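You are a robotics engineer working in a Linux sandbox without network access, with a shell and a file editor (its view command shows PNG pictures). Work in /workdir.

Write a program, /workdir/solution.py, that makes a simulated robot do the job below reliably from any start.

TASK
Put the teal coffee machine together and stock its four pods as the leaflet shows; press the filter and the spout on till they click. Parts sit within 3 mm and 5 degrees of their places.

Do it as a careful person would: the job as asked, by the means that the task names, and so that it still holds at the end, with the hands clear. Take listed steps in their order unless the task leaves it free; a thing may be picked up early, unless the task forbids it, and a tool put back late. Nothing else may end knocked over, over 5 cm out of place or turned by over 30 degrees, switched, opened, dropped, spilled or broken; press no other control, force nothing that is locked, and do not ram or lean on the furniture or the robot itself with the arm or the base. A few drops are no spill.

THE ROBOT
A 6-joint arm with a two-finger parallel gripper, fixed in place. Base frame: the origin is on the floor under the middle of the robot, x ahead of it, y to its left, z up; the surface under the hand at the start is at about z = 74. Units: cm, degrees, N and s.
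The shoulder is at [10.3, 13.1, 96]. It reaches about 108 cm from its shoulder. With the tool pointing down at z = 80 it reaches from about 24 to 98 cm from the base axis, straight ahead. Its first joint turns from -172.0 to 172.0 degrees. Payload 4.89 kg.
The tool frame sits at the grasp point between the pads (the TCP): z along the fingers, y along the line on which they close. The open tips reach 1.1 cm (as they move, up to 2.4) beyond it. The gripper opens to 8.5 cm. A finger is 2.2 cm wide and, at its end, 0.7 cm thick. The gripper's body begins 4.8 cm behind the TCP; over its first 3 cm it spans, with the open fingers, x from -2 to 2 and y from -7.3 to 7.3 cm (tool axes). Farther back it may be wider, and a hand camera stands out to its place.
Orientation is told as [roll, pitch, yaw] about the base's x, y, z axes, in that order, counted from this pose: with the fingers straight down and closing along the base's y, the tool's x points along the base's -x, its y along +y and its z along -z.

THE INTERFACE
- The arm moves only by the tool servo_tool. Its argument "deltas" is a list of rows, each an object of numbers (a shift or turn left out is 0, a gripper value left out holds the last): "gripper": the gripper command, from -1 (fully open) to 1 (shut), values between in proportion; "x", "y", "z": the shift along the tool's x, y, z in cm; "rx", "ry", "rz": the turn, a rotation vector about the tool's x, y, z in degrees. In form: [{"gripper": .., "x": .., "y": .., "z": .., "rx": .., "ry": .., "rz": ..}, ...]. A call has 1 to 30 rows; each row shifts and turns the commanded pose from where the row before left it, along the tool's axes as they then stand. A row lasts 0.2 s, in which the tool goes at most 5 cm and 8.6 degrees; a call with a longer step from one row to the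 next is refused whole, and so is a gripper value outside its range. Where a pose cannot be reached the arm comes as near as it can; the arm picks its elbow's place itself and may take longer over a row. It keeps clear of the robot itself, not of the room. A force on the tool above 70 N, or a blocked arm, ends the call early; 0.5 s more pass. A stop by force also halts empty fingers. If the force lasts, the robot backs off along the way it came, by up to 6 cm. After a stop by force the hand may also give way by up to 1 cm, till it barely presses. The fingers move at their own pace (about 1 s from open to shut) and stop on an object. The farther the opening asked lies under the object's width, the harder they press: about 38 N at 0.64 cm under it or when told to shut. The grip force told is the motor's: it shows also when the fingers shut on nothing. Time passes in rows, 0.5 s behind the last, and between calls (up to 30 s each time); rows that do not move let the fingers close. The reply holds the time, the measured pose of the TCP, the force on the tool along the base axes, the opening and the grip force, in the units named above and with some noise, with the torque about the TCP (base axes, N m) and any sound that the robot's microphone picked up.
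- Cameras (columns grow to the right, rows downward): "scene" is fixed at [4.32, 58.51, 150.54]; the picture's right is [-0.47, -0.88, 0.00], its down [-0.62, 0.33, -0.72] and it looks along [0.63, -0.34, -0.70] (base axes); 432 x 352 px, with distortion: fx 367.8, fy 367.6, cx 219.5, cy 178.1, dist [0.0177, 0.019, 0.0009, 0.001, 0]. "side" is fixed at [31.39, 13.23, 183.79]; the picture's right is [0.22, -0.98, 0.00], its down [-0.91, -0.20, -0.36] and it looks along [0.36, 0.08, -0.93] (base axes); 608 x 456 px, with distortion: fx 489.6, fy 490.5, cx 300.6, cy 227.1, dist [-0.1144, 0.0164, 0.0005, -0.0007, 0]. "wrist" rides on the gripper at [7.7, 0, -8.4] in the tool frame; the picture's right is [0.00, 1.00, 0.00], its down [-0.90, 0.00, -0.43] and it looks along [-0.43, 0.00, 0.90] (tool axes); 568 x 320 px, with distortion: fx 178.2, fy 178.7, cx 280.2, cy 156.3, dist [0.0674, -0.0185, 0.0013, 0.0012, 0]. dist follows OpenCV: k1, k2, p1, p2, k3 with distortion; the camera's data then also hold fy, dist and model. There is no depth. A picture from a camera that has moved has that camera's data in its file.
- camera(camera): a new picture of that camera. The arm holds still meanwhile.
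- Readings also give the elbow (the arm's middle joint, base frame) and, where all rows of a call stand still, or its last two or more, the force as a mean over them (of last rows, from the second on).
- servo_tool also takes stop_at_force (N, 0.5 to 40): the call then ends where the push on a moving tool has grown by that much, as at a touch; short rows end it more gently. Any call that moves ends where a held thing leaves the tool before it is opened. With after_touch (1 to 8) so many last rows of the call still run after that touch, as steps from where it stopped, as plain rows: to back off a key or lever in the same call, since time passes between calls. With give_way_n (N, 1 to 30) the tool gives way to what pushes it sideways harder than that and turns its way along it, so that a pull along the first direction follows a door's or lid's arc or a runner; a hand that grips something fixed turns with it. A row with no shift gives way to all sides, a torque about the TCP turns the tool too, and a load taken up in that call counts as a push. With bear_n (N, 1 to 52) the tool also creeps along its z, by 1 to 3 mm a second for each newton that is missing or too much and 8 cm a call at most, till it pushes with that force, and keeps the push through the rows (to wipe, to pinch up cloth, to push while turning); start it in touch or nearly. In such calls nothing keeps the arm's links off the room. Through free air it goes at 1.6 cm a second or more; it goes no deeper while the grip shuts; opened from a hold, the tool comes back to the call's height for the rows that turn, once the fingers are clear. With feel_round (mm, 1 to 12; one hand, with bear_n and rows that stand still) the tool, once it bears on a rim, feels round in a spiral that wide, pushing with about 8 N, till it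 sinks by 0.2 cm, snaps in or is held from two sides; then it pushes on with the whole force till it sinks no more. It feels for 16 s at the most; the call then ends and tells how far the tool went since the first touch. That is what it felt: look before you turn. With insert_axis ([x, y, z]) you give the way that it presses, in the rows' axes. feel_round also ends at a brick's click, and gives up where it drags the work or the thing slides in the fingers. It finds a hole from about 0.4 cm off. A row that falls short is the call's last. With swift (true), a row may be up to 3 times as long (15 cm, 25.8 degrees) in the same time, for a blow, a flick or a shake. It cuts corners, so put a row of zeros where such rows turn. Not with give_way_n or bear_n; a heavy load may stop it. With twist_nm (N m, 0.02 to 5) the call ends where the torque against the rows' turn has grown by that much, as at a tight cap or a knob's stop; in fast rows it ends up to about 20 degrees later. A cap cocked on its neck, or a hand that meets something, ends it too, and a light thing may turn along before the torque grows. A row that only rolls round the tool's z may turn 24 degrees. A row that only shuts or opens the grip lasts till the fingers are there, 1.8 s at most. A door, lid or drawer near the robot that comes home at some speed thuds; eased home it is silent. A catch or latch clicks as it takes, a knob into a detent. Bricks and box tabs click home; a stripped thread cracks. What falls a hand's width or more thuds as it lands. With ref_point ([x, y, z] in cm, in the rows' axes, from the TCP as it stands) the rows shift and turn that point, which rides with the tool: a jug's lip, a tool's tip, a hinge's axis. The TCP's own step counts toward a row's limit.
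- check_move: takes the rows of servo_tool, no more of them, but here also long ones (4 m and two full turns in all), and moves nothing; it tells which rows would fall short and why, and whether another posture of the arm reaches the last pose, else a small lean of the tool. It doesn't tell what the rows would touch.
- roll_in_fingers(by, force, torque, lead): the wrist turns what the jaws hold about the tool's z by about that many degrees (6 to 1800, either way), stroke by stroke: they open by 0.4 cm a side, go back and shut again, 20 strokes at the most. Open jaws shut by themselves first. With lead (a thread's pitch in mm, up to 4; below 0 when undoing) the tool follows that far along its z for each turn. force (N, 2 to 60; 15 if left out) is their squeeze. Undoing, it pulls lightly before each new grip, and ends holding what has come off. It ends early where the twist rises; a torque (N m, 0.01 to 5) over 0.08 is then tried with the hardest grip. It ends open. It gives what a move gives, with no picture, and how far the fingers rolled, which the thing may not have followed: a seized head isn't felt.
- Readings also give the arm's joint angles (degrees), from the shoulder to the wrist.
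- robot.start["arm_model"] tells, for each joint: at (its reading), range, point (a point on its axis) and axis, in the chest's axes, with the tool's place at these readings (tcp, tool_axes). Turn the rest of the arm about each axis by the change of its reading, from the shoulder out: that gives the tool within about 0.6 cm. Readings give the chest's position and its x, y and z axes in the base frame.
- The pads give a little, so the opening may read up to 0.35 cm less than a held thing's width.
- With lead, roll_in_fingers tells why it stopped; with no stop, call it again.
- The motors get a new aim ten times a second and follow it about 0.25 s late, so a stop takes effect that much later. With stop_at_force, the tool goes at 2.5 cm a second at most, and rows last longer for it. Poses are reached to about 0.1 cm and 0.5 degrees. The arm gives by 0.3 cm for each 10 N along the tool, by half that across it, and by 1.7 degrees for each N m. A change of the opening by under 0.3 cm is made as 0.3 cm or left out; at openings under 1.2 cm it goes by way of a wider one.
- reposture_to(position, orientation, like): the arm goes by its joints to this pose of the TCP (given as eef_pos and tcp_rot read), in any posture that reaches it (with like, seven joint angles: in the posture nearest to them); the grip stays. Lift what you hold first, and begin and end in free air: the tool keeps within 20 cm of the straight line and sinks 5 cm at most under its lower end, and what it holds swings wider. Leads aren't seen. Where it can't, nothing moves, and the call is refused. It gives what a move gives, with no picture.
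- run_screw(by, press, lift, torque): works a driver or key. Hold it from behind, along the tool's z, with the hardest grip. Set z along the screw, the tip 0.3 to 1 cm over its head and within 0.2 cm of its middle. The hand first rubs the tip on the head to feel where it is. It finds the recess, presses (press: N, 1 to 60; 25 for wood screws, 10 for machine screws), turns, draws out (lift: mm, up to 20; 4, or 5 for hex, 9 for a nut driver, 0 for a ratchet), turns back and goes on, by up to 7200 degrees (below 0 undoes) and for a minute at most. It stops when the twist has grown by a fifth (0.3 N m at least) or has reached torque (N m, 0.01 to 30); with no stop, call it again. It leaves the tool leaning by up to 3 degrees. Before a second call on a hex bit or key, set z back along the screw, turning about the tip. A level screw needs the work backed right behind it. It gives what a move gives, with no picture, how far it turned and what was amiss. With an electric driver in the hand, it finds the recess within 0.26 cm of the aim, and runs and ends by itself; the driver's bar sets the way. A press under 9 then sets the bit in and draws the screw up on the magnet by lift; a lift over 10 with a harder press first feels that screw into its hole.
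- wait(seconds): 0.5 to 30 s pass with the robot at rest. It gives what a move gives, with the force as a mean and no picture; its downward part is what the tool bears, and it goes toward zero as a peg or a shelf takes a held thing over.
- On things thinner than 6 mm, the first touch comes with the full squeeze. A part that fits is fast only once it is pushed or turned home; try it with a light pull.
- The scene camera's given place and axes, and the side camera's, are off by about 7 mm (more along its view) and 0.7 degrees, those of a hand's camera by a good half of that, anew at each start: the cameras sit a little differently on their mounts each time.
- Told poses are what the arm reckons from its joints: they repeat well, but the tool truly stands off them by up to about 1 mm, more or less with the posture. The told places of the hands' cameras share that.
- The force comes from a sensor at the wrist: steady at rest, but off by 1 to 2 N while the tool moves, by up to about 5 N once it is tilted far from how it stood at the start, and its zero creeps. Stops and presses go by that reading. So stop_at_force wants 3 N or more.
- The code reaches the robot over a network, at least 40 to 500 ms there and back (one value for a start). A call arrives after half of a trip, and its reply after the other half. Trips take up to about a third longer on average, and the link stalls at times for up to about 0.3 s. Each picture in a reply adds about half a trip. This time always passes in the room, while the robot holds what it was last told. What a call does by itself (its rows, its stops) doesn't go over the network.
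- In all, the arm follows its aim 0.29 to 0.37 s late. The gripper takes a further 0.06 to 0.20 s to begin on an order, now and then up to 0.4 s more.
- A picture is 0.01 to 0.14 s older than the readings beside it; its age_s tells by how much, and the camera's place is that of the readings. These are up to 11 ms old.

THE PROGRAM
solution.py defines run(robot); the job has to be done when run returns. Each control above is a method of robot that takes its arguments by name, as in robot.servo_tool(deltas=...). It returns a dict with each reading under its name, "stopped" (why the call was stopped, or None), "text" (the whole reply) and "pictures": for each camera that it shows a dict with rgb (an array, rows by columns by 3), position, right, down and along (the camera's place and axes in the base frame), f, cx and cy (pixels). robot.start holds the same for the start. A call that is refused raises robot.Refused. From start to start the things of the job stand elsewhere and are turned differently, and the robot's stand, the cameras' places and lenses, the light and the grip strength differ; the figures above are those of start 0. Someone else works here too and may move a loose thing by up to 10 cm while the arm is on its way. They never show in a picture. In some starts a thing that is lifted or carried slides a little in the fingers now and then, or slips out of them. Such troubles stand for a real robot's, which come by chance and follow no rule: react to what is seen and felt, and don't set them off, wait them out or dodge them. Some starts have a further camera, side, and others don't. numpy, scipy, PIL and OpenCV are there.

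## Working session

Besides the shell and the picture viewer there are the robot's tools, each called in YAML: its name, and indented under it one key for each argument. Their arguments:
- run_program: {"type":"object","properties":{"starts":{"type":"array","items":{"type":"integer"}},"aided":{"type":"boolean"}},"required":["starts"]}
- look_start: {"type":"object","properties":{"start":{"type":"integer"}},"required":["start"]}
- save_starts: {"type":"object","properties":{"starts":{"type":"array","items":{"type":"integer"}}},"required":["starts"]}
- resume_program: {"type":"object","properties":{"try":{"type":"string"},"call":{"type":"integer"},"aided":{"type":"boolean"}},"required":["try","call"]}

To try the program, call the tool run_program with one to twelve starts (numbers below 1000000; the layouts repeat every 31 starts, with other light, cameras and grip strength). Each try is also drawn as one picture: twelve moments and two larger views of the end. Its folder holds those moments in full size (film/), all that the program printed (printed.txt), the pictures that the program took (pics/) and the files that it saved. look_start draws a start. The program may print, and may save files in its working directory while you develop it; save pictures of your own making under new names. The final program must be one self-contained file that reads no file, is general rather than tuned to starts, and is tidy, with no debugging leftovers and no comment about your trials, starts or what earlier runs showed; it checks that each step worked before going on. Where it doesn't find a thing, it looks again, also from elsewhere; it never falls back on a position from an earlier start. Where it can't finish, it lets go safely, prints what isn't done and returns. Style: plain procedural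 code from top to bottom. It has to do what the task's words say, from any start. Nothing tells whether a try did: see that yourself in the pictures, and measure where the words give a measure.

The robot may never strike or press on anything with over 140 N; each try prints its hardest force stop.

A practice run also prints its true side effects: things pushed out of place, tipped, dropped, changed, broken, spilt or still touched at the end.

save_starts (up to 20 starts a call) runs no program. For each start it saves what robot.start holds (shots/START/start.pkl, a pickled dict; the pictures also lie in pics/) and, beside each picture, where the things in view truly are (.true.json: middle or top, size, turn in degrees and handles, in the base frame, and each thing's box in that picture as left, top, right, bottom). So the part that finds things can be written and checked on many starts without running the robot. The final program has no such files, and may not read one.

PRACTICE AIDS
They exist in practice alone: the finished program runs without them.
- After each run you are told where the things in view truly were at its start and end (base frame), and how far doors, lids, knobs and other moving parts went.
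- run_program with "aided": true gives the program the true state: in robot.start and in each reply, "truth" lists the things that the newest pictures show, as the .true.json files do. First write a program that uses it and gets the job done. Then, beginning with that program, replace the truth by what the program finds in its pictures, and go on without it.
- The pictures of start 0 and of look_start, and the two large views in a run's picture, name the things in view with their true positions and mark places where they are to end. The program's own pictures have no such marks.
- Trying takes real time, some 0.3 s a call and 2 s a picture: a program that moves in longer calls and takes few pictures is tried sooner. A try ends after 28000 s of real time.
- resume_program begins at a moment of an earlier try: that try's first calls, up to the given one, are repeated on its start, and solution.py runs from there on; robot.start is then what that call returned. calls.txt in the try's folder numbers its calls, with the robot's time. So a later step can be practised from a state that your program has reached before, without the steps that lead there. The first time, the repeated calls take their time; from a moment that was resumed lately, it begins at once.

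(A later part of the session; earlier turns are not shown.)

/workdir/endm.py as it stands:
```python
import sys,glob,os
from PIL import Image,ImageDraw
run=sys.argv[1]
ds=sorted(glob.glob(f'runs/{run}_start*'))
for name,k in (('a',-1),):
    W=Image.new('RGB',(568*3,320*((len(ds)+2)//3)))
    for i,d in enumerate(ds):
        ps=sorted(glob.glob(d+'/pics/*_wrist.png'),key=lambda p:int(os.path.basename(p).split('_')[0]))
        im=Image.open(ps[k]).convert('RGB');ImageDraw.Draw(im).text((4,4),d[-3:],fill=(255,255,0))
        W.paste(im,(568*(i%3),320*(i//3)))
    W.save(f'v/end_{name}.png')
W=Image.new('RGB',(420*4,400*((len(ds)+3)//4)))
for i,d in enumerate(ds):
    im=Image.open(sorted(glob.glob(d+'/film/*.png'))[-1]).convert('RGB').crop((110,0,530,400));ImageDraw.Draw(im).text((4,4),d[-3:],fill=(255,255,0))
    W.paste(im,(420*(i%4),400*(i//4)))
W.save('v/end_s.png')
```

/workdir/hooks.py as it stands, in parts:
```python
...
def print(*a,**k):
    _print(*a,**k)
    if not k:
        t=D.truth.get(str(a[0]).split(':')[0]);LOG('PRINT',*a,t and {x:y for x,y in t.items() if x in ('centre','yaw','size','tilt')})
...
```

run_program:
  starts: [475,476,477,478,479,480,481,482,483,484,485,486]

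```text
start 475: the program ran to its end; ended at 1669 s after 611 calls; force stops 0; side effects: none; picture: runs/031_start475/film.png
truly, at the start (base frame, cm): teal coffee machine middle [66.2, 26.7, 82.5], turned -44.0 degrees; drip tray middle [44.8, 36.9, 75.5], turned -45.0 degrees; red float middle [37.7, 39.4, 75.8], turned -148.0 degrees; cup grid middle [33.2, 48.3, 75.2], turned -45.0 degrees; grey pod box middle [46.8, 62.9, 78.4], turned -45.0 degrees; grey box lid middle [52.9, 57.0, 75.5], turned -45.0 degrees; frother jug middle [39.8, 55.8, 78.1], turned -45.0 degrees; frother whisk middle [41.2, 47.1, 77.5], turned 119.0 degrees; round frother lid middle [59.2, 51.5, 75.6], turned -45.0 degrees; clear water tank middle [104.3, 7.4, 81.4], turned -45.0 degrees; black tank lid middle [95.5, -1.4, 75.5], turned -45.0 degrees; brew unit middle [92.6, 19.8, 77.7], turned -45.0 degrees; teal machine hood middle [85.8, 9.4, 76.9], turned -45.0 degrees; gold coffee pod middle [85.4, -5.2, 75.8], turned -98.0 degrees; purple coffee pod middle [76.8, 4.8, 75.8], turned -45.0 degrees; green coffee pod middle [95.4, 12.7, 75.8], turned 107.0 degrees
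truly, at the end (base frame, cm): teal coffee machine middle [66.2, 26.7, 82.5], turned -44.0 degrees; drip tray middle [68.6, 14.8, 77.3], turned -45.0 degrees; red float middle [68.6, 14.9, 78.0], turned 168.0 degrees; cup grid middle [68.5, 14.8, 78.6], turned -45.0 degrees; grey pod box middle [63.3, 38.2, 80.2], turned -44.0 degrees; grey box lid middle [63.3, 38.1, 84.7], turned -44.0 degrees; frother jug middle [62.3, 21.9, 79.9], turned -89.0 degrees; frother whisk middle [62.4, 21.9, 79.7], turned 91.0 degrees; round frother lid middle [62.3, 21.9, 84.3], turned -74.0 degrees; clear water tank middle [70.2, 31.3, 83.2], turned -44.0 degrees; black tank lid middle [70.1, 31.2, 90.7], turned -44.0 degrees; brew unit middle [77.6, 24.0, 89.8], turned -45.0 degrees; teal machine hood middle [77.6, 24.0, 92.7], turned -44.0 degrees; gold coffee pod middle [55.4, 32.5, 77.6], turned -67.0 degrees; purple coffee pod middle [58.9, 28.9, 77.6], turned 15.0 degrees; green coffee pod middle [51.8, 29.0, 77.6], turned 124.0 degrees
tank lid: the tank lid slipped out of the fingers; trying again
tank lid: the tank lid slipped out of the fingers; trying again
spout: there is no way to the spout; trying again
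The machine is put together and stocked.

start 476: the program ran to its end; ended at 1298 s after 514 calls; force stops 0; side effects: none; picture: runs/031_start476/film.png
truly, at the start (base frame, cm): teal coffee machine middle [58.7, -30.1, 82.5], turned -90.0 degrees; drip tray middle [49.5, -6.3, 75.5], turned -90.0 degrees; red float middle [72.9, 16.3, 75.4], turned -32.0 degrees; cup grid middle [47.9, 2.7, 75.3], turned -15.0 degrees; grey pod box middle [69.5, 10.5, 78.4], turned -90.0 degrees; grey box lid middle [69.5, 2.0, 75.5], turned -90.0 degrees; frother jug middle [59.5, 10.5, 78.1], turned -90.0 degrees; frother whisk middle [59.2, 1.0, 77.5], turned -32.0 degrees; round frother lid middle [70.0, -6.3, 75.6], turned -90.0 degrees; clear water tank middle [69.4, -69.7, 81.4], turned -84.0 degrees; black tank lid middle [57.0, -71.0, 75.5], turned -84.0 degrees; brew unit middle [68.3, -55.0, 77.7], turned 113.0 degrees; teal machine hood middle [56.2, -56.5, 76.9], turned -84.0 degrees; gold coffee pod middle [47.6, -66.5, 75.8], turned -84.0 degrees; purple coffee pod middle [46.4, -54.4, 75.8], turned -84.0 degrees; green coffee pod middle [54.3, -64.3, 75.8], turned -73.0 degrees
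truly, at the end (base frame, cm): teal coffee machine middle [58.7, -30.1, 82.5], turned -90.0 degrees; drip tray middle [51.9, -40.1, 77.3], turned -90.0 degrees; red float middle [51.9, -40.2, 78.0], turned -166.0 degrees; cup grid middle [51.9, -40.1, 78.6], turned 90.0 degrees; grey pod box middle [64.9, -19.9, 80.2], turned -90.0 degrees; grey box lid middle [64.9, -19.9, 84.7], turned -90.0 degrees; frother jug middle [52.5, -30.7, 79.9], turned -137.0 degrees; frother whisk middle [52.4, -30.7, 79.7], turned -61.0 degrees; round frother lid middle [52.5, -30.6, 84.3], turned -120.0 degrees; clear water tank middle [64.7, -29.6, 83.2], turned -90.0 degrees; black tank lid middle [64.7, -29.7, 90.7], turned -90.0 degrees; brew unit middle [64.7, -40.1, 89.8], turned 90.0 degrees; teal machine hood middle [64.7, -40.2, 92.7], turned -90.0 degrees; gold coffee pod middle [55.1, -18.2, 77.6], turned -50.0 degrees; purple coffee pod middle [55.1, -23.2, 77.6], turned -9.0 degrees; green coffee pod middle [50.2, -18.2, 77.6], turned -42.0 degrees
drip tray: the drip tray slipped out of the fingers; trying again
The machine is put together and stocked.

start 477: the program ran to its end; ended at 1160 s after 451 calls; force stops 0; side effects: none; picture: runs/031_start477/film.png
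truly, at the start (base frame, cm): teal coffee machine middle [68.5, 18.8, 82.5], turned -45.0 degrees; drip tray middle [43.9, 32.7, 75.5], turned 15.0 degrees; red float middle [31.4, 36.4, 75.4], turned 65.0 degrees; cup grid middle [37.1, 42.6, 75.2], turned -87.0 degrees; grey pod box middle [48.8, 56.6, 78.4], turned -45.0 degrees; grey box lid middle [54.8, 50.6, 75.5], turned -45.0 degrees; frother jug middle [42.4, 51.1, 78.1], turned -138.0 degrees; frother whisk middle [47.0, 45.0, 77.5], turned -15.0 degrees; round frother lid middle [59.9, 45.2, 75.6], turned 133.0 degrees; clear water tank middle [107.3, -1.2, 81.4], turned -48.0 degrees; black tank lid middle [98.0, -9.5, 75.5], turned -48.0 degrees; brew unit middle [94.6, 9.5, 77.7], turned -144.0 degrees; teal machine hood middle [88.9, 1.9, 76.9], turned -48.0 degrees; gold coffee pod middle [87.8, -11.3, 75.8], turned -48.0 degrees; purple coffee pod middle [79.7, -2.2, 75.8], turned -48.0 degrees; green coffee pod middle [101.5, 3.4, 75.8], turned -127.0 degrees
truly, at the end (base frame, cm): teal coffee machine middle [68.5, 18.8, 82.5], turned -45.0 degrees; drip tray middle [70.9, 6.9, 77.3], turned -45.0 degrees; red float middle [70.9, 6.9, 78.0], turned 35.0 degrees; cup grid middle [70.9, 6.8, 78.6], turned -45.0 degrees; grey pod box middle [65.6, 30.3, 80.2], turned -45.0 degrees; grey box lid middle [65.6, 30.3, 84.7], turned -45.0 degrees; frother jug middle [64.5, 14.0, 79.9], turned -179.0 degrees; frother whisk middle [64.4, 14.0, 79.7], turned -45.0 degrees; round frother lid middle [64.5, 14.0, 84.3], turned 104.0 degrees; clear water tank middle [72.4, 23.4, 83.2], turned -44.0 degrees; black tank lid middle [72.4, 23.3, 90.7], turned -44.0 degrees; brew unit middle [79.8, 15.9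, 89.8], turned 135.0 degrees; teal machine hood middle [79.9, 16.0, 92.7], turned -44.0 degrees; gold coffee pod middle [57.6, 24.6, 77.6], turned -18.0 degrees; purple coffee pod middle [61.2, 21.1, 77.6], turned -63.0 degrees; green coffee pod middle [54.1, 21.1, 77.6], turned -112.0 degrees
The machine is put together and stocked.

start 478: the program ran to its end; ended at 1206 s after 450 calls; force stops 0; side effects: none; picture: runs/031_start478/film.png
truly, at the start (base frame, cm): teal coffee machine middle [55.8, -38.7, 82.5], turned -95.0 degrees; drip tray middle [49.0, -15.6, 75.5], turned -85.0 degrees; red float middle [49.8, -5.0, 75.8], turned -85.0 degrees; cup grid middle [47.5, 0.6, 75.2], turned -85.0 degrees; grey pod box middle [67.4, 2.9, 78.4], turned -85.0 degrees; grey box lid middle [69.3, -5.6, 75.6], turned -90.0 degrees; frother jug middle [56.4, 0.8, 78.1], turned 81.0 degrees; frother whisk middle [55.7, -9.8, 77.5], turned -85.0 degrees; round frother lid middle [69.4, -13.7, 75.6], turned -85.0 degrees; clear water tank middle [69.0, -78.5, 81.4], turned -90.0 degrees; black tank lid middle [55.8, -73.0, 75.5], turned -83.0 degrees; brew unit middle [69.5, -61.5, 77.7], turned -90.0 degrees; teal machine hood middle [57.3, -64.0, 76.9], turned -90.0 degrees; gold coffee pod middle [54.5, -85.1, 75.4], turned -21.0 degrees; purple coffee pod middle [47.7, -60.9, 75.8], turned -90.0 degrees; green coffee pod middle [47.7, -79.1, 75.8], turned -90.0 degrees
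truly, at the end (base frame, cm): teal coffee machine middle [55.8, -38.7, 82.5], turned -95.0 degrees; drip tray middle [48.3, -48.1, 77.3], turned -94.0 degrees; red float middle [48.2, -48.1, 78.0], turned -179.0 degrees; cup grid middle [48.2, -48.2, 78.6], turned -95.0 degrees; grey pod box middle [62.8, -29.0, 80.2], turned -94.0 degrees; grey box lid middle [62.8, -29.0, 84.7], turned -94.0 degrees; frother jug middle [49.6, -38.7, 79.9], turned 46.0 degrees; frother whisk middle [49.6, -38.7, 79.7], turned -120.0 degrees; round frother lid middle [49.6, -38.7, 84.3], turned -119.0 degrees; clear water tank middle [61.8, -38.7, 83.2], turned -95.0 degrees; black tank lid middle [61.8, -38.8, 90.7], turned -94.0 degrees; brew unit middle [61.0, -49.1, 89.8], turned -95.0 degrees; teal machine hood middle [61.0, -49.1, 92.7], turned -94.0 degrees; gold coffee pod middle [53.2, -26.5, 77.6], turned 5.0 degrees; purple coffee pod middle [52.9, -31.7, 77.6], turned -110.0 degrees; green coffee pod middle [48.3, -26.2, 77.6], turned -64.0 degrees
The machine is put together and stocked.

start 479: the program ran to its end; ended at 2096 s after 722 calls; force stops 0; side effects: none; picture: runs/031_start479/film.png
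truly, at the start (base frame, cm): teal coffee machine middle [73.5, 31.1, 82.5], turned -45.0 degrees; drip tray middle [41.7, 43.2, 75.5], turned 147.0 degrees; red float middle [40.0, 34.6, 75.4], turned 167.0 degrees; cup grid middle [35.0, 49.1, 75.2], turned -45.0 degrees; grey pod box middle [48.8, 63.6, 78.4], turned -45.0 degrees; grey box lid middle [54.8, 57.6, 75.5], turned -45.0 degrees; frother jug middle [41.7, 56.6, 78.1], turned -45.0 degrees; frother whisk middle [40.0, 64.0, 77.1], turned 56.0 degrees; round frother lid middle [63.4, 52.3, 75.6], turned -180.0 degrees; clear water tank middle [104.7, 6.4, 81.4], turned -42.0 degrees; black tank lid middle [96.4, -2.9, 75.5], turned -42.0 degrees; brew unit middle [92.3, 18.1, 77.7], turned -42.0 degrees; teal machine hood middle [86.1, 7.3, 76.9], turned -42.0 degrees; gold coffee pod middle [86.4, -5.8, 75.8], turned -42.0 degrees; purple coffee pod middle [89.1, -0.5, 75.8], turned -36.0 degrees; green coffee pod middle [91.0, -9.9, 75.8], turned -42.0 degrees
truly, at the end (base frame, cm): teal coffee machine middle [73.5, 31.1, 82.5], turned -45.0 degrees; drip tray middle [75.8, 19.2, 77.3], turned 135.0 degrees; red float middle [75.8, 19.3, 78.0], turned 57.0 degrees; cup grid middle [75.8, 19.2, 78.6], turned -45.0 degrees; grey pod box middle [70.7, 42.7, 80.2], turned -45.0 degrees; grey box lid middle [70.7, 42.7, 84.7], turned -46.0 degrees; frother jug middle [69.5, 26.4, 79.9], turned -75.0 degrees; frother whisk middle [69.5, 26.5, 79.7], turned 11.0 degrees; round frother lid middle [69.4, 26.3, 84.3], turned 166.0 degrees; clear water tank middle [77.4, 35.7, 83.2], turned -45.0 degrees; black tank lid middle [77.4, 35.6, 90.7], turned -45.0 degrees; brew unit middle [84.8, 28.3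, 89.8], turned -45.0 degrees; teal machine hood middle [84.9, 28.3, 92.7], turned -45.0 degrees; gold coffee pod middle [62.5, 37.1, 77.6], turned -11.0 degrees; purple coffee pod middle [66.1, 33.6, 77.6], turned -5.0 degrees; green coffee pod middle [59.0, 33.6, 77.6], turned -12.0 degrees
drip tray: the drip tray slipped out of the fingers; trying again
cup grid: the cup grid does not go in; trying again
cup grid: the cup grid slipped out of the fingers; trying again
cup grid: the cup grid slipped out of the fingers; trying again
box lid: the box lid slipped out of the fingers; trying again
The machine is put together and stocked.

start 480: the program ran to its end; ended at 1196 s after 466 calls; force stops 0; side effects: none; picture: runs/031_start480/film.png
truly, at the start (base frame, cm): teal coffee machine middle [73.6, 17.5, 82.5], turned -49.0 degrees; drip tray middle [50.1, 27.0, 75.5], turned -45.0 degrees; red float middle [37.5, 47.3, 75.4], turned 45.0 degrees; cup grid middle [38.5, 38.5, 75.2], turned -45.0 degrees; grey pod box middle [52.3, 53.0, 78.4], turned -45.0 degrees; grey box lid middle [58.3, 47.0, 75.5], turned -45.0 degrees; frother jug middle [45.3, 46.0, 78.1], turned -45.0 degrees; frother whisk middle [48.0, 34.4, 77.5], turned -58.0 degrees; round frother lid middle [64.6, 41.5, 75.6], turned -45.0 degrees; clear water tank middle [106.6, -0.8, 81.4], turned 71.0 degrees; black tank lid middle [99.0, -12.0, 75.5], turned -45.0 degrees; brew unit middle [96.2, 9.2, 77.7], turned -45.0 degrees; teal machine hood middle [89.3, -1.2, 76.9], turned -45.0 degrees; gold coffee pod middle [88.9, -14.4, 75.8], turned -45.0 degrees; purple coffee pod middle [80.3, -5.8, 75.8], turned -45.0 degrees; green coffee pod middle [97.6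, -22.4, 75.4], turned -113.0 degrees
truly, at the end (base frame, cm): teal coffee machine middle [69.4, 12.4, 82.5], turned -55.0 degrees; drip tray middle [69.5, 0.3, 77.3], turned -55.0 degrees; red float middle [69.5, 0.3, 78.0], turned -55.0 degrees; cup grid middle [69.5, 0.3, 78.6], turned -55.0 degrees; grey pod box middle [68.6, 24.3, 80.2], turned -55.0 degrees; grey box lid middle [68.5, 24.3, 84.7], turned -55.0 degrees; frother jug middle [64.6, 8.5, 79.9], turned -85.0 degrees; frother whisk middle [64.6, 8.5, 79.7], turned -83.0 degrees; round frother lid middle [64.5, 8.4, 84.3], turned -70.0 degrees; clear water tank middle [74.0, 16.2, 83.2], turned 125.0 degrees; black tank lid middle [73.9, 16.2, 90.7], turned -55.0 degrees; brew unit middle [80.0, 7.7, 89.8], turned -55.0 degrees; teal machine hood middle [80.0, 7.6, 92.7], turned -55.0 degrees; gold coffee pod middle [59.7, 20.2, 77.6], turned 5.0 degrees; purple coffee pod middle [62.6, 16.1, 77.6], turned -85.0 degrees; green coffee pod middle [55.6, 17.3, 77.6], turned -93.0 degrees
The machine is put together and stocked.

start 481: the program ran to its end; ended at 1187 s after 451 calls; force stops 0; side effects: none; picture: runs/031_start481/film.png
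truly, at the start (base frame, cm): teal coffee machine middle [67.2, 25.3, 82.5], turned -50.0 degrees; drip tray middle [46.5, 37.6, 75.5], turned -45.0 degrees; red float middle [41.2, 40.7, 75.8], turned -76.0 degrees; cup grid middle [36.2, 48.9, 75.2], turned 52.0 degrees; grey pod box middle [48.8, 63.6, 78.4], turned -45.0 degrees; grey box lid middle [54.8, 57.6, 75.5], turned -45.0 degrees; frother jug middle [41.7, 56.6, 78.1], turned -45.0 degrees; frother whisk middle [40.9, 66.3, 77.1], turned 16.0 degrees; round frother lid middle [61.0, 52.1, 75.6], turned -45.0 degrees; clear water tank middle [109.4, 7.7, 81.4], turned -39.0 degrees; black tank lid middle [101.5, -2.0, 75.5], turned -39.0 degrees; brew unit middle [96.5, 18.9, 77.7], turned -39.0 degrees; teal machine hood middle [90.8, 7.8, 76.9], turned -39.0 degrees; gold coffee pod middle [91.7, -5.3, 75.8], turned -39.0 degrees; purple coffee pod middle [82.3, 2.4, 75.8], turned -39.0 degrees; green coffee pod middle [103.0, 13.3, 75.8], turned 44.0 degrees
truly, at the end (base frame, cm): teal coffee machine middle [67.2, 25.3, 82.5], turned -50.0 degrees; drip tray middle [68.4, 13.2, 77.3], turned -50.0 degrees; red float middle [68.4, 13.2, 78.0], turned -141.0 degrees; cup grid middle [68.4, 13.2, 78.6], turned -49.0 degrees; grey pod box middle [65.3, 37.1, 80.2], turned -50.0 degrees; grey box lid middle [65.3, 37.0, 84.7], turned -50.0 degrees; frother jug middle [62.8, 20.8, 79.9], turned -81.0 degrees; frother whisk middle [62.8, 20.9, 79.7], turned -33.0 degrees; round frother lid middle [62.8, 20.9, 84.3], turned -64.0 degrees; clear water tank middle [71.5, 29.6, 83.2], turned -49.0 degrees; black tank lid middle [71.5, 29.5, 90.7], turned -49.0 degrees; brew unit middle [78.2, 21.5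, 89.8], turned -50.0 degrees; teal machine hood middle [78.2, 21.4, 92.7], turned -50.0 degrees; gold coffee pod middle [56.9, 32.1, 77.6], turned -14.0 degrees; purple coffee pod middle [60.0, 28.3, 77.6], turned 1.0 degrees; green coffee pod middle [53.0, 28.9, 77.6], turned 70.0 degrees
The machine is put together and stocked.

start 482: the program ran to its end; ended at 1168 s after 450 calls; force stops 0; side effects: none; picture: runs/031_start482/film.png
truly, at the start (base frame, cm): teal coffee machine middle [61.9, 20.9, 82.5], turned 49.0 degrees; drip tray middle [42.4, 33.0, 75.5], turned -37.0 degrees; red float middle [36.3, 38.4, 75.8], turned -169.0 degrees; cup grid middle [29.4, 42.8, 75.2], turned -37.0 degrees; grey pod box middle [41.0, 59.0, 78.4], turned -37.0 degrees; grey box lid middle [47.8, 53.9, 75.5], turned -37.0 degrees; frother jug middle [35.0, 51.1, 78.1], turned -37.0 degrees; frother whisk middle [41.4, 46.2, 77.5], turned -37.0 degrees; round frother lid middle [54.7, 49.3, 75.6], turned -37.0 degrees; clear water tank middle [106.8, 7.0, 81.4], turned -41.0 degrees; black tank lid middle [98.6, -2.4, 75.5], turned -41.0 degrees; brew unit middle [94.3, 18.6, 77.7], turned -41.0 degrees; teal machine hood middle [88.2, 7.7, 76.9], turned -41.0 degrees; gold coffee pod middle [88.7, -5.5, 75.8], turned -41.0 degrees; purple coffee pod middle [79.5, 2.5, 75.8], turned -41.0 degrees; green coffee pod middle [93.3, -9.5, 75.8], turned -41.0 degrees
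truly, at the end (base frame, cm): teal coffee machine middle [61.9, 20.9, 82.5], turned 49.0 degrees; drip tray middle [73.6, 23.8, 77.3], turned 49.0 degrees; red float middle [73.6, 23.9, 78.0], turned -120.0 degrees; cup grid middle [73.6, 23.8, 78.6], turned 49.0 degrees; grey pod box middle [50.5, 17.3, 80.2], turned -131.0 degrees; grey box lid middle [50.6, 17.3, 84.7], turned -131.0 degrees; frother jug middle [66.8, 17.2, 79.9], turned -78.0 degrees; frother whisk middle [66.8, 17.2, 79.7], turned -78.0 degrees; round frother lid middle [66.9, 17.1, 84.3], turned -63.0 degrees; clear water tank middle [57.1, 24.4, 83.2], turned 49.0 degrees; black tank lid middle [57.1, 24.4, 90.7], turned 49.0 degrees; brew unit middle [64.0, 32.3, 89.8], turned 49.0 degrees; teal machine hood middle [64.1, 32.3, 92.7], turned 49.0 degrees; gold coffee pod middle [56.5, 9.6, 77.6], turned -7.0 degrees; purple coffee pod middle [59.8, 13.5, 77.6], turned -98.0 degrees; green coffee pod middle [60.3, 6.4, 77.6], turned -37.0 degrees
The machine is put together and stocked.

start 483: the program ran to its end; ended at 1288 s after 481 calls; force stops 0; side effects: none; picture: runs/031_start483/film.png
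truly, at the start (base frame, cm): teal coffee machine middle [69.0, 14.4, 82.5], turned 23.0 degrees; drip tray middle [53.6, 30.5, 75.5], turned -45.0 degrees; red float middle [65.0, 38.0, 75.8], turned -23.0 degrees; cup grid middle [44.0, 41.9, 75.2], turned -41.0 degrees; grey pod box middle [55.9, 56.6, 78.4], turned -45.0 degrees; grey box lid middle [61.9, 50.6, 75.5], turned -45.0 degrees; frother jug middle [48.8, 49.5, 78.1], turned -45.0 degrees; frother whisk middle [33.9, 43.6, 77.1], turned 79.0 degrees; round frother lid middle [68.1, 45.0, 75.6], turned -45.0 degrees; clear water tank middle [113.7, -2.3, 81.4], turned -55.0 degrees; black tank lid middle [103.5, -9.4, 75.5], turned -55.0 degrees; brew unit middle [105.5, 10.8, 77.7], turned 113.0 degrees; teal machine hood middle [95.8, 2.9, 76.9], turned -55.0 degrees; gold coffee pod middle [98.5, -4.6, 75.8], turned 41.0 degrees; purple coffee pod middle [86.2, -0.1, 75.8], turned -55.0 degrees; green coffee pod middle [96.7, -15.0, 75.8], turned -55.0 degrees
truly, at the end (base frame, cm): teal coffee machine middle [69.0, 14.4, 82.5], turned 23.0 degrees; drip tray middle [80.9, 12.1, 77.3], turned 23.0 degrees; red float middle [80.9, 12.2, 78.0], turned 15.0 degrees; cup grid middle [80.9, 12.2, 78.6], turned 24.0 degrees; grey pod box middle [57.2, 16.0, 80.2], turned -157.0 degrees; grey box lid middle [57.2, 16.0, 84.7], turned -157.0 degrees; frother jug middle [71.9, 8.9, 79.9], turned -81.0 degrees; frother whisk middle [71.9, 8.9, 79.7], turned 27.0 degrees; round frother lid middle [72.0, 8.9, 84.3], turned -82.0 degrees; clear water tank middle [66.3, 19.7, 83.2], turned 24.0 degrees; black tank lid middle [66.3, 19.6, 90.7], turned 23.0 degrees; brew unit middle [75.7, 23.8, 89.8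], turned -157.0 degrees; teal machine hood middle [75.7, 23.9, 92.7], turned 23.0 degrees; gold coffee pod middle [59.5, 6.4, 77.6], turned 66.0 degrees; purple coffee pod middle [64.1, 8.4, 77.6], turned -46.0 degrees; green coffee pod middle [61.5, 1.8, 77.6], turned -44.0 degrees
float: the fingers met something on their way to the float; trying again
red pod: the red pod slipped out of the fingers; trying again
The machine is put together and stocked.

start 484: the program ran to its end; ended at 1169 s after 452 calls; force stops 0; side effects: none; picture: runs/031_start484/film.png
truly, at the start (base frame, cm): teal coffee machine middle [71.0, 31.8, 82.5], turned 34.0 degrees; drip tray middle [49.3, 41.7, 75.5], turned -47.0 degrees; red float middle [47.5, 52.5, 75.8], turned -73.0 degrees; cup grid middle [38.2, 53.7, 75.2], turned -47.0 degrees; grey pod box middle [52.6, 67.6, 78.4], turned -47.0 degrees; grey box lid middle [58.3, 61.4, 75.5], turned -47.0 degrees; frother jug middle [45.2, 60.8, 78.1], turned -47.0 degrees; frother whisk middle [52.8, 54.1, 77.5], turned -22.0 degrees; round frother lid middle [64.4, 55.7, 75.6], turned -47.0 degrees; clear water tank middle [107.8, 11.0, 81.4], turned -45.0 degrees; black tank lid middle [99.0, 2.1, 75.5], turned -45.0 degrees; brew unit middle [96.2, 23.3, 77.7], turned -45.0 degrees; teal machine hood middle [89.3, 12.9, 76.9], turned -45.0 degrees; gold coffee pod middle [92.1, -5.0, 75.8], turned -9.0 degrees; purple coffee pod middle [93.8, 6.3, 75.8], turned -42.0 degrees; green coffee pod middle [102.0, -4.1, 75.4], turned -41.0 degrees
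truly, at the end (base frame, cm): teal coffee machine middle [71.0, 31.8, 82.5], turned 34.0 degrees; drip tray middle [83.1, 31.6, 77.3], turned 34.0 degrees; red float middle [83.1, 31.6, 78.0], turned -25.0 degrees; cup grid middle [83.1, 31.6, 78.6], turned 34.0 degrees; grey pod box middle [59.1, 31.3, 80.2], turned -146.0 degrees; grey box lid middle [59.0, 31.3, 84.7], turned -146.0 degrees; frother jug middle [74.8, 26.9, 79.9], turned -89.0 degrees; frother whisk middle [74.8, 27.0, 79.7], turned -49.0 degrees; round frother lid middle [74.8, 27.0, 84.3], turned -73.0 degrees; clear water tank middle [67.2, 36.4, 83.2], turned 34.0 degrees; black tank lid middle [67.3, 36.5, 90.7], turned 34.0 degrees; brew unit middle [75.9, 42.3, 89.8], turned 34.0 degrees; teal machine hood middle [76.0, 42.3, 92.7], turned 34.0 degrees; gold coffee pod middle [63.0, 22.2, 77.6], turned 10.0 degrees; purple coffee pod middle [67.2, 25.1, 77.6], turned -24.0 degrees; green coffee pod middle [65.9, 18.2, 77.6], turned -22.0 degrees
The machine is put together and stocked.

start 485: the program ran to its end; ended at 1334 s after 499 calls; force stops 0; side effects: none; picture: runs/031_start485/film.png
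truly, at the start (base frame, cm): teal coffee machine middle [68.3, 28.0, 82.5], turned -48.0 degrees; drip tray middle [46.5, 37.6, 75.5], turned -45.0 degrees; red float middle [49.4, 53.9, 75.8], turned 148.0 degrees; cup grid middle [35.0, 49.1, 75.2], turned -45.0 degrees; grey pod box middle [40.5, 42.6, 78.4], turned -48.0 degrees; grey box lid middle [54.8, 57.6, 75.5], turned -45.0 degrees; frother jug middle [41.7, 56.6, 78.1], turned -45.0 degrees; frother whisk middle [30.7, 54.5, 77.1], turned 24.0 degrees; round frother lid middle [61.0, 52.1, 75.6], turned -45.0 degrees; clear water tank middle [106.8, 9.6, 81.4], turned -47.0 degrees; black tank lid middle [97.8, 3.1, 75.5], turned -143.0 degrees; brew unit middle [95.6, 22.5, 77.7], turned -47.0 degrees; teal machine hood middle [88.3, 12.3, 76.9], turned -47.0 degrees; gold coffee pod middle [87.4, -0.8, 75.8], turned -47.0 degrees; purple coffee pod middle [79.2, 8.1, 75.8], turned -47.0 degrees; green coffee pod middle [91.5, -5.3, 75.8], turned -47.0 degrees
truly, at the end (base frame, cm): teal coffee machine middle [68.3, 28.0, 82.5], turned -48.0 degrees; drip tray middle [69.9, 16.1, 77.3], turned 132.0 degrees; red float middle [69.8, 16.1, 78.0], turned 116.0 degrees; cup grid middle [69.9, 16.1, 78.6], turned -48.0 degrees; grey pod box middle [66.0, 39.7, 80.2], turned -49.0 degrees; grey box lid middle [65.9, 39.7, 84.7], turned -49.0 degrees; frother jug middle [64.0, 23.5, 79.9], turned -81.0 degrees; frother whisk middle [64.0, 23.6, 79.7], turned -25.0 degrees; round frother lid middle [64.0, 23.5, 84.3], turned -63.0 degrees; clear water tank middle [72.4, 32.4, 83.2], turned -48.0 degrees; black tank lid middle [72.4, 32.3, 90.7], turned -48.0 degrees; brew unit middle [79.4, 24.7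, 89.8], turned -48.0 degrees; teal machine hood middle [79.4, 24.6, 92.7], turned -48.0 degrees; gold coffee pod middle [57.7, 34.4, 77.6], turned -20.0 degrees; purple coffee pod middle [61.0, 30.8, 77.6], turned 24.0 degrees; green coffee pod middle [53.9, 31.2, 77.6], turned -19.0 degrees
brew unit: the brew unit is no longer where it was; trying again
The machine is put together and stocked.

start 486: the program ran to its end; ended at 1301 s after 502 calls; force stops 0; side effects: none; picture: runs/031_start486/film.png
truly, at the start (base frame, cm): teal coffee machine middle [67.9, 27.3, 82.5], turned -43.0 degrees; drip tray middle [46.5, 37.6, 75.5], turned -45.0 degrees; red float middle [44.7, 44.4, 75.8], turned 118.0 degrees; cup grid middle [37.8, 48.4, 75.2], turned -34.0 degrees; grey pod box middle [48.8, 63.6, 78.4], turned -45.0 degrees; grey box lid middle [54.8, 57.6, 75.5], turned -45.0 degrees; frother jug middle [41.7, 56.6, 78.1], turned -45.0 degrees; frother whisk middle [47.4, 50.9, 77.5], turned -45.0 degrees; round frother lid middle [61.0, 52.1, 75.6], turned -45.0 degrees; clear water tank middle [103.8, 6.9, 81.4], turned -48.0 degrees; black tank lid middle [94.6, -1.6, 75.5], turned -48.0 degrees; brew unit middle [92.4, 18.6, 77.7], turned -88.0 degrees; teal machine hood middle [85.4, 9.7, 76.9], turned -48.0 degrees; gold coffee pod middle [87.4, 1.3, 75.8], turned 52.0 degrees; purple coffee pod middle [76.2, 5.5, 75.8], turned -48.0 degrees; green coffee pod middle [88.5, -7.9, 75.8], turned -48.0 degrees
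truly, at the end (base frame, cm): teal coffee machine middle [67.9, 27.3, 82.5], turned -43.0 degrees; drip tray middle [70.6, 15.5, 77.3], turned -43.0 degrees; red float middle [70.5, 15.4, 78.0], turned 44.0 degrees; cup grid middle [70.5, 15.5, 78.6], turned -43.0 degrees; grey pod box middle [64.7, 38.8, 80.2], turned -43.0 degrees; grey box lid middle [64.6, 38.8, 84.7], turned -43.0 degrees; frother jug middle [64.0, 22.5, 79.9], turned -81.0 degrees; frother whisk middle [64.0, 22.6, 79.7], turned -73.0 degrees; round frother lid middle [64.0, 22.5, 84.3], turned -73.0 degrees; clear water tank middle [71.6, 32.1, 83.2], turned -43.0 degrees; black tank lid middle [71.7, 32.0, 90.7], turned -43.0 degrees; brew unit middle [79.3, 24.8, 89.8], turned -43.0 degrees; teal machine hood middle [79.4, 24.9, 92.7], turned -43.0 degrees; gold coffee pod middle [56.8, 32.9, 77.6], turned 84.0 degrees; purple coffee pod middle [60.5, 29.5, 77.6], turned -16.0 degrees; green coffee pod middle [53.3, 29.3, 77.6], turned -16.0 degrees
cup grid: the fingers did not close on the cup grid; trying again
The machine is put together and stocked.
```

```bash
cd /workdir && cat > meas.py <<'EOF'
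import sys,numpy as np
names='drip float grid box boxlid jug whisk rlid tank tlid brew hood gold purple green'.split()
seat=np.array([(10,-6.8,77.3)]*1+[(10,-6.8,78.0),(10,-6.8,78.6),(-10.2,6.2,80.2),(-10.2,6.2,84.7),(.5,-6.2,79.9),(.5,-6.2,79.7),(.5,-6.2,84.3),(-.5,6,83.2),(-.5,6,90.7),(10,6,89.8),(10,6,92.7),(-11.9,-3.5,77.6),(-6.9,-3.5,77.6),(-11.9,-8.5,77.6)])
sq=[0,2,3,4,8,9,10,11]
for line in open(sys.argv[1]):
    if not line.strip(): continue
    s,rest=line.split(':');a=np.array([[float(x) for x in p.split()] for p in rest.split(';')]);m,p=a[0],a[1:]
    best=None
    for dy in np.linspace(-.5,.5,21):       # the told turn is rounded to a degree
        t=np.radians(m[3]+dy);R=np.array([[np.cos(t),-np.sin(t)],[np.sin(t),np.cos(t)]])
        e=np.linalg.norm(seat[:,:2]@R.T+m[:2]-p[:,:2],axis=1)
        if best is None or (e**2).sum()<(best**2).sum(): best=e
    yaw=np.abs((p[sq,3]-m[3]+90)%180-90)
    print(s,'xy max %.1f mm (%s)'%(10*best.max(),names[best.argmax()]),'z max %.1f mm'%(10*np.abs(p[:,2]-seat[:,2]).max()),'yaw max',yaw.max())
EOF
cat > end031.txt <<'EOF'
475:66.2 26.7 82.5 -44;68.6 14.8 77.3 -45;68.6 14.9 78.0 168;68.5 14.8 78.6 -45;63.3 38.2 80.2 -44;63.3 38.1 84.7 -44;62.3 21.9 79.9 -89;62.4 21.9 79.7 91;62.3 21.9 84.3 -74;70.2 31.3 83.2 -44;70.1 31.2 90.7 -44;77.6 24.0 89.8 -45;77.6 24.0 92.7 -44;55.4 32.5 77.6 0;58.9 28.9 77.6 0;51.8 29.0 77.6 0
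476:58.7 -30.1 82.5 -90;51.9 -40.1 77.3 -90;51.9 -40.2 78.0 0;51.9 -40.1 78.6 90;64.9 -19.9 80.2 -90;64.9 -19.9 84.7 -90;52.5 -30.7 79.9 0;52.4 -30.7 79.7 0;52.5 -30.6 84.3 0;64.7 -29.6 83.2 -90;64.7 -29.7 90.7 -90;64.7 -40.1 89.8 90;64.7 -40.2 92.7 -90;55.1 -18.2 77.6 0;55.1 -23.2 77.6 0;50.2 -18.2 77.6 0
477:68.5 18.8 82.5 -45;70.9 6.9 77.3 -45;70.9 6.9 78.0 0;70.9 6.8 78.6 -45;65.6 30.3 80.2 -45;65.6 30.3 84.7 -45;64.5 14.0 79.9 0;64.4 14.0 79.7 0;64.5 14.0 84.3 0;72.4 23.4 83.2 -44;72.4 23.3 90.7 -44;79.8 15.9 89.8 135;79.9 16.0 92.7 -44;57.6 24.6 77.6 0;61.2 21.1 77.6 0;54.1 21.1 77.6 0
478:55.8 -38.7 82.5 -95;48.3 -48.1 77.3 -94;48.2 -48.1 78.0 0;48.2 -48.2 78.6 -95;62.8 -29.0 80.2 -94;62.8 -29.0 84.7 -94;49.6 -38.7 79.9 0;49.6 -38.7 79.7 0;49.6 -38.7 84.3 0;61.8 -38.7 83.2 -95;61.8 -38.8 90.7 -94;61.0 -49.1 89.8 -95;61.0 -49.1 92.7 -94;53.2 -26.5 77.6 0;52.9 -31.7 77.6 0;48.3 -26.2 77.6 0
479:73.5 31.1 82.5 -45;75.8 19.2 77.3 135;75.8 19.3 78.0 0;75.8 19.2 78.6 -45;70.7 42.7 80.2 -45;70.7 42.7 84.7 -46;69.5 26.4 79.9 0;69.5 26.5 79.7 0;69.4 26.3 84.3 0;77.4 35.7 83.2 -45;77.4 35.6 90.7 -45;84.8 28.3 89.8 -45;84.9 28.3 92.7 -45;62.5 37.1 77.6 0;66.1 33.6 77.6 0;59.0 33.6 77.6 0
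480:69.4 12.4 82.5 -55;69.5 0.3 77.3 -55;69.5 0.3 78.0 0;69.5 0.3 78.6 -55;68.6 24.3 80.2 -55;68.5 24.3 84.7 -55;64.6 8.5 79.9 0;64.6 8.5 79.7 0;64.5 8.4 84.3 0;74.0 16.2 83.2 125;73.9 16.2 90.7 -55;80.0 7.7 89.8 -55;80.0 7.6 92.7 -55;59.7 20.2 77.6 0;62.6 16.1 77.6 0;55.6 17.3 77.6 0
481:67.2 25.3 82.5 -50;68.4 13.2 77.3 -50;68.4 13.2 78.0 0;68.4 13.2 78.6 -49;65.3 37.1 80.2 -50;65.3 37.0 84.7 -50;62.8 20.8 79.9 0;62.8 20.9 79.7 0;62.8 20.9 84.3 0;71.5 29.6 83.2 -49;71.5 29.5 90.7 -49;78.2 21.5 89.8 -50;78.2 21.4 92.7 -50;56.9 32.1 77.6 0;60.0 28.3 77.6 0;53.0 28.9 77.6 0
482:61.9 20.9 82.5 49;73.6 23.8 77.3 49;73.6 23.9 78.0 0;73.6 23.8 78.6 49;50.5 17.3 80.2 -131;50.6 17.3 84.7 -131;66.8 17.2 79.9 0;66.8 17.2 79.7 0;66.9 17.1 84.3 0;57.1 24.4 83.2 49;57.1 24.4 90.7 49;64.0 32.3 89.8 49;64.1 32.3 92.7 49;56.5 9.6 77.6 0;59.8 13.5 77.6 0;60.3 6.4 77.6 0
483:69.0 14.4 82.5 23;80.9 12.1 77.3 23;80.9 12.2 78.0 0;80.9 12.2 78.6 24;57.2 16.0 80.2 -157;57.2 16.0 84.7 -157;71.9 8.9 79.9 0;71.9 8.9 79.7 0;72.0 8.9 84.3 0;66.3 19.7 83.2 24;66.3 19.6 90.7 23;75.7 23.8 89.8 -157;75.7 23.9 92.7 23;59.5 6.4 77.6 0;64.1 8.4 77.6 0;61.5 1.8 77.6 0
484:71.0 31.8 82.5 34;83.1 31.6 77.3 34;83.1 31.6 78.0 0;83.1 31.6 78.6 34;59.1 31.3 80.2 -146;59.0 31.3 84.7 -146;74.8 26.9 79.9 0;74.8 27.0 79.7 0;74.8 27.0 84.3 0;67.2 36.4 83.2 34;67.3 36.5 90.7 34;75.9 42.3 89.8 34;76.0 42.3 92.7 34;63.0 22.2 77.6 0;67.2 25.1 77.6 0;65.9 18.2 77.6 0
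485:68.3 28.0 82.5 -48;69.9 16.1 77.3 132;69.8 16.1 78.0 0;69.9 16.1 78.6 -48;66.0 39.7 80.2 -49;65.9 39.7 84.7 -49;64.0 23.5 79.9 0;64.0 23.6 79.7 0;64.0 23.5 84.3 0;72.4 32.4 83.2 -48;72.4 32.3 90.7 -48;79.4 24.7 89.8 -48;79.4 24.6 92.7 -48;57.7 34.4 77.6 0;61.0 30.8 77.6 0;53.9 31.2 77.6 0
486:67.9 27.3 82.5 -43;70.6 15.5 77.3 -43;70.5 15.4 78.0 0;70.5 15.5 78.6 -43;64.7 38.8 80.2 -43;64.6 38.8 84.7 -43;64.0 22.5 79.9 0;64.0 22.6 79.7 0;64.0 22.5 84.3 0;71.6 32.1 83.2 -43;71.7 32.0 90.7 -43;79.3 24.8 89.8 -43;79.4 24.9 92.7 -43;56.8 32.9 77.6 0;60.5 29.5 77.6 0;53.3 29.3 77.6 0
EOF
python3 meas.py end031.txt; python3 endm.py 031
```

```text
475 xy max 1.9 mm (whisk) z max 0.0 mm yaw max 1.0
476 xy max 1.3 mm (whisk) z max 0.0 mm yaw max 0.0
477 xy max 1.5 mm (grid) z max 0.0 mm yaw max 1.0
478 xy max 1.6 mm (purple) z max 0.0 mm yaw max 1.0
479 xy max 1.4 mm (whisk) z max 0.0 mm yaw max 1.0
480 xy max 1.5 mm (boxlid) z max 0.0 mm yaw max 0.0
481 xy max 1.3 mm (jug) z max 0.0 mm yaw max 1.0
482 xy max 1.7 mm (purple) z max 0.0 mm yaw max 0.0
483 xy max 1.8 mm (tlid) z max 0.0 mm yaw max 1.0
484 xy max 1.3 mm (tank) z max 0.0 mm yaw max 0.0
485 xy max 1.8 mm (float) z max 0.0 mm yaw max 1.0
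486 xy max 1.6 mm (whisk) z max 0.0 mm yaw max 0.0
```

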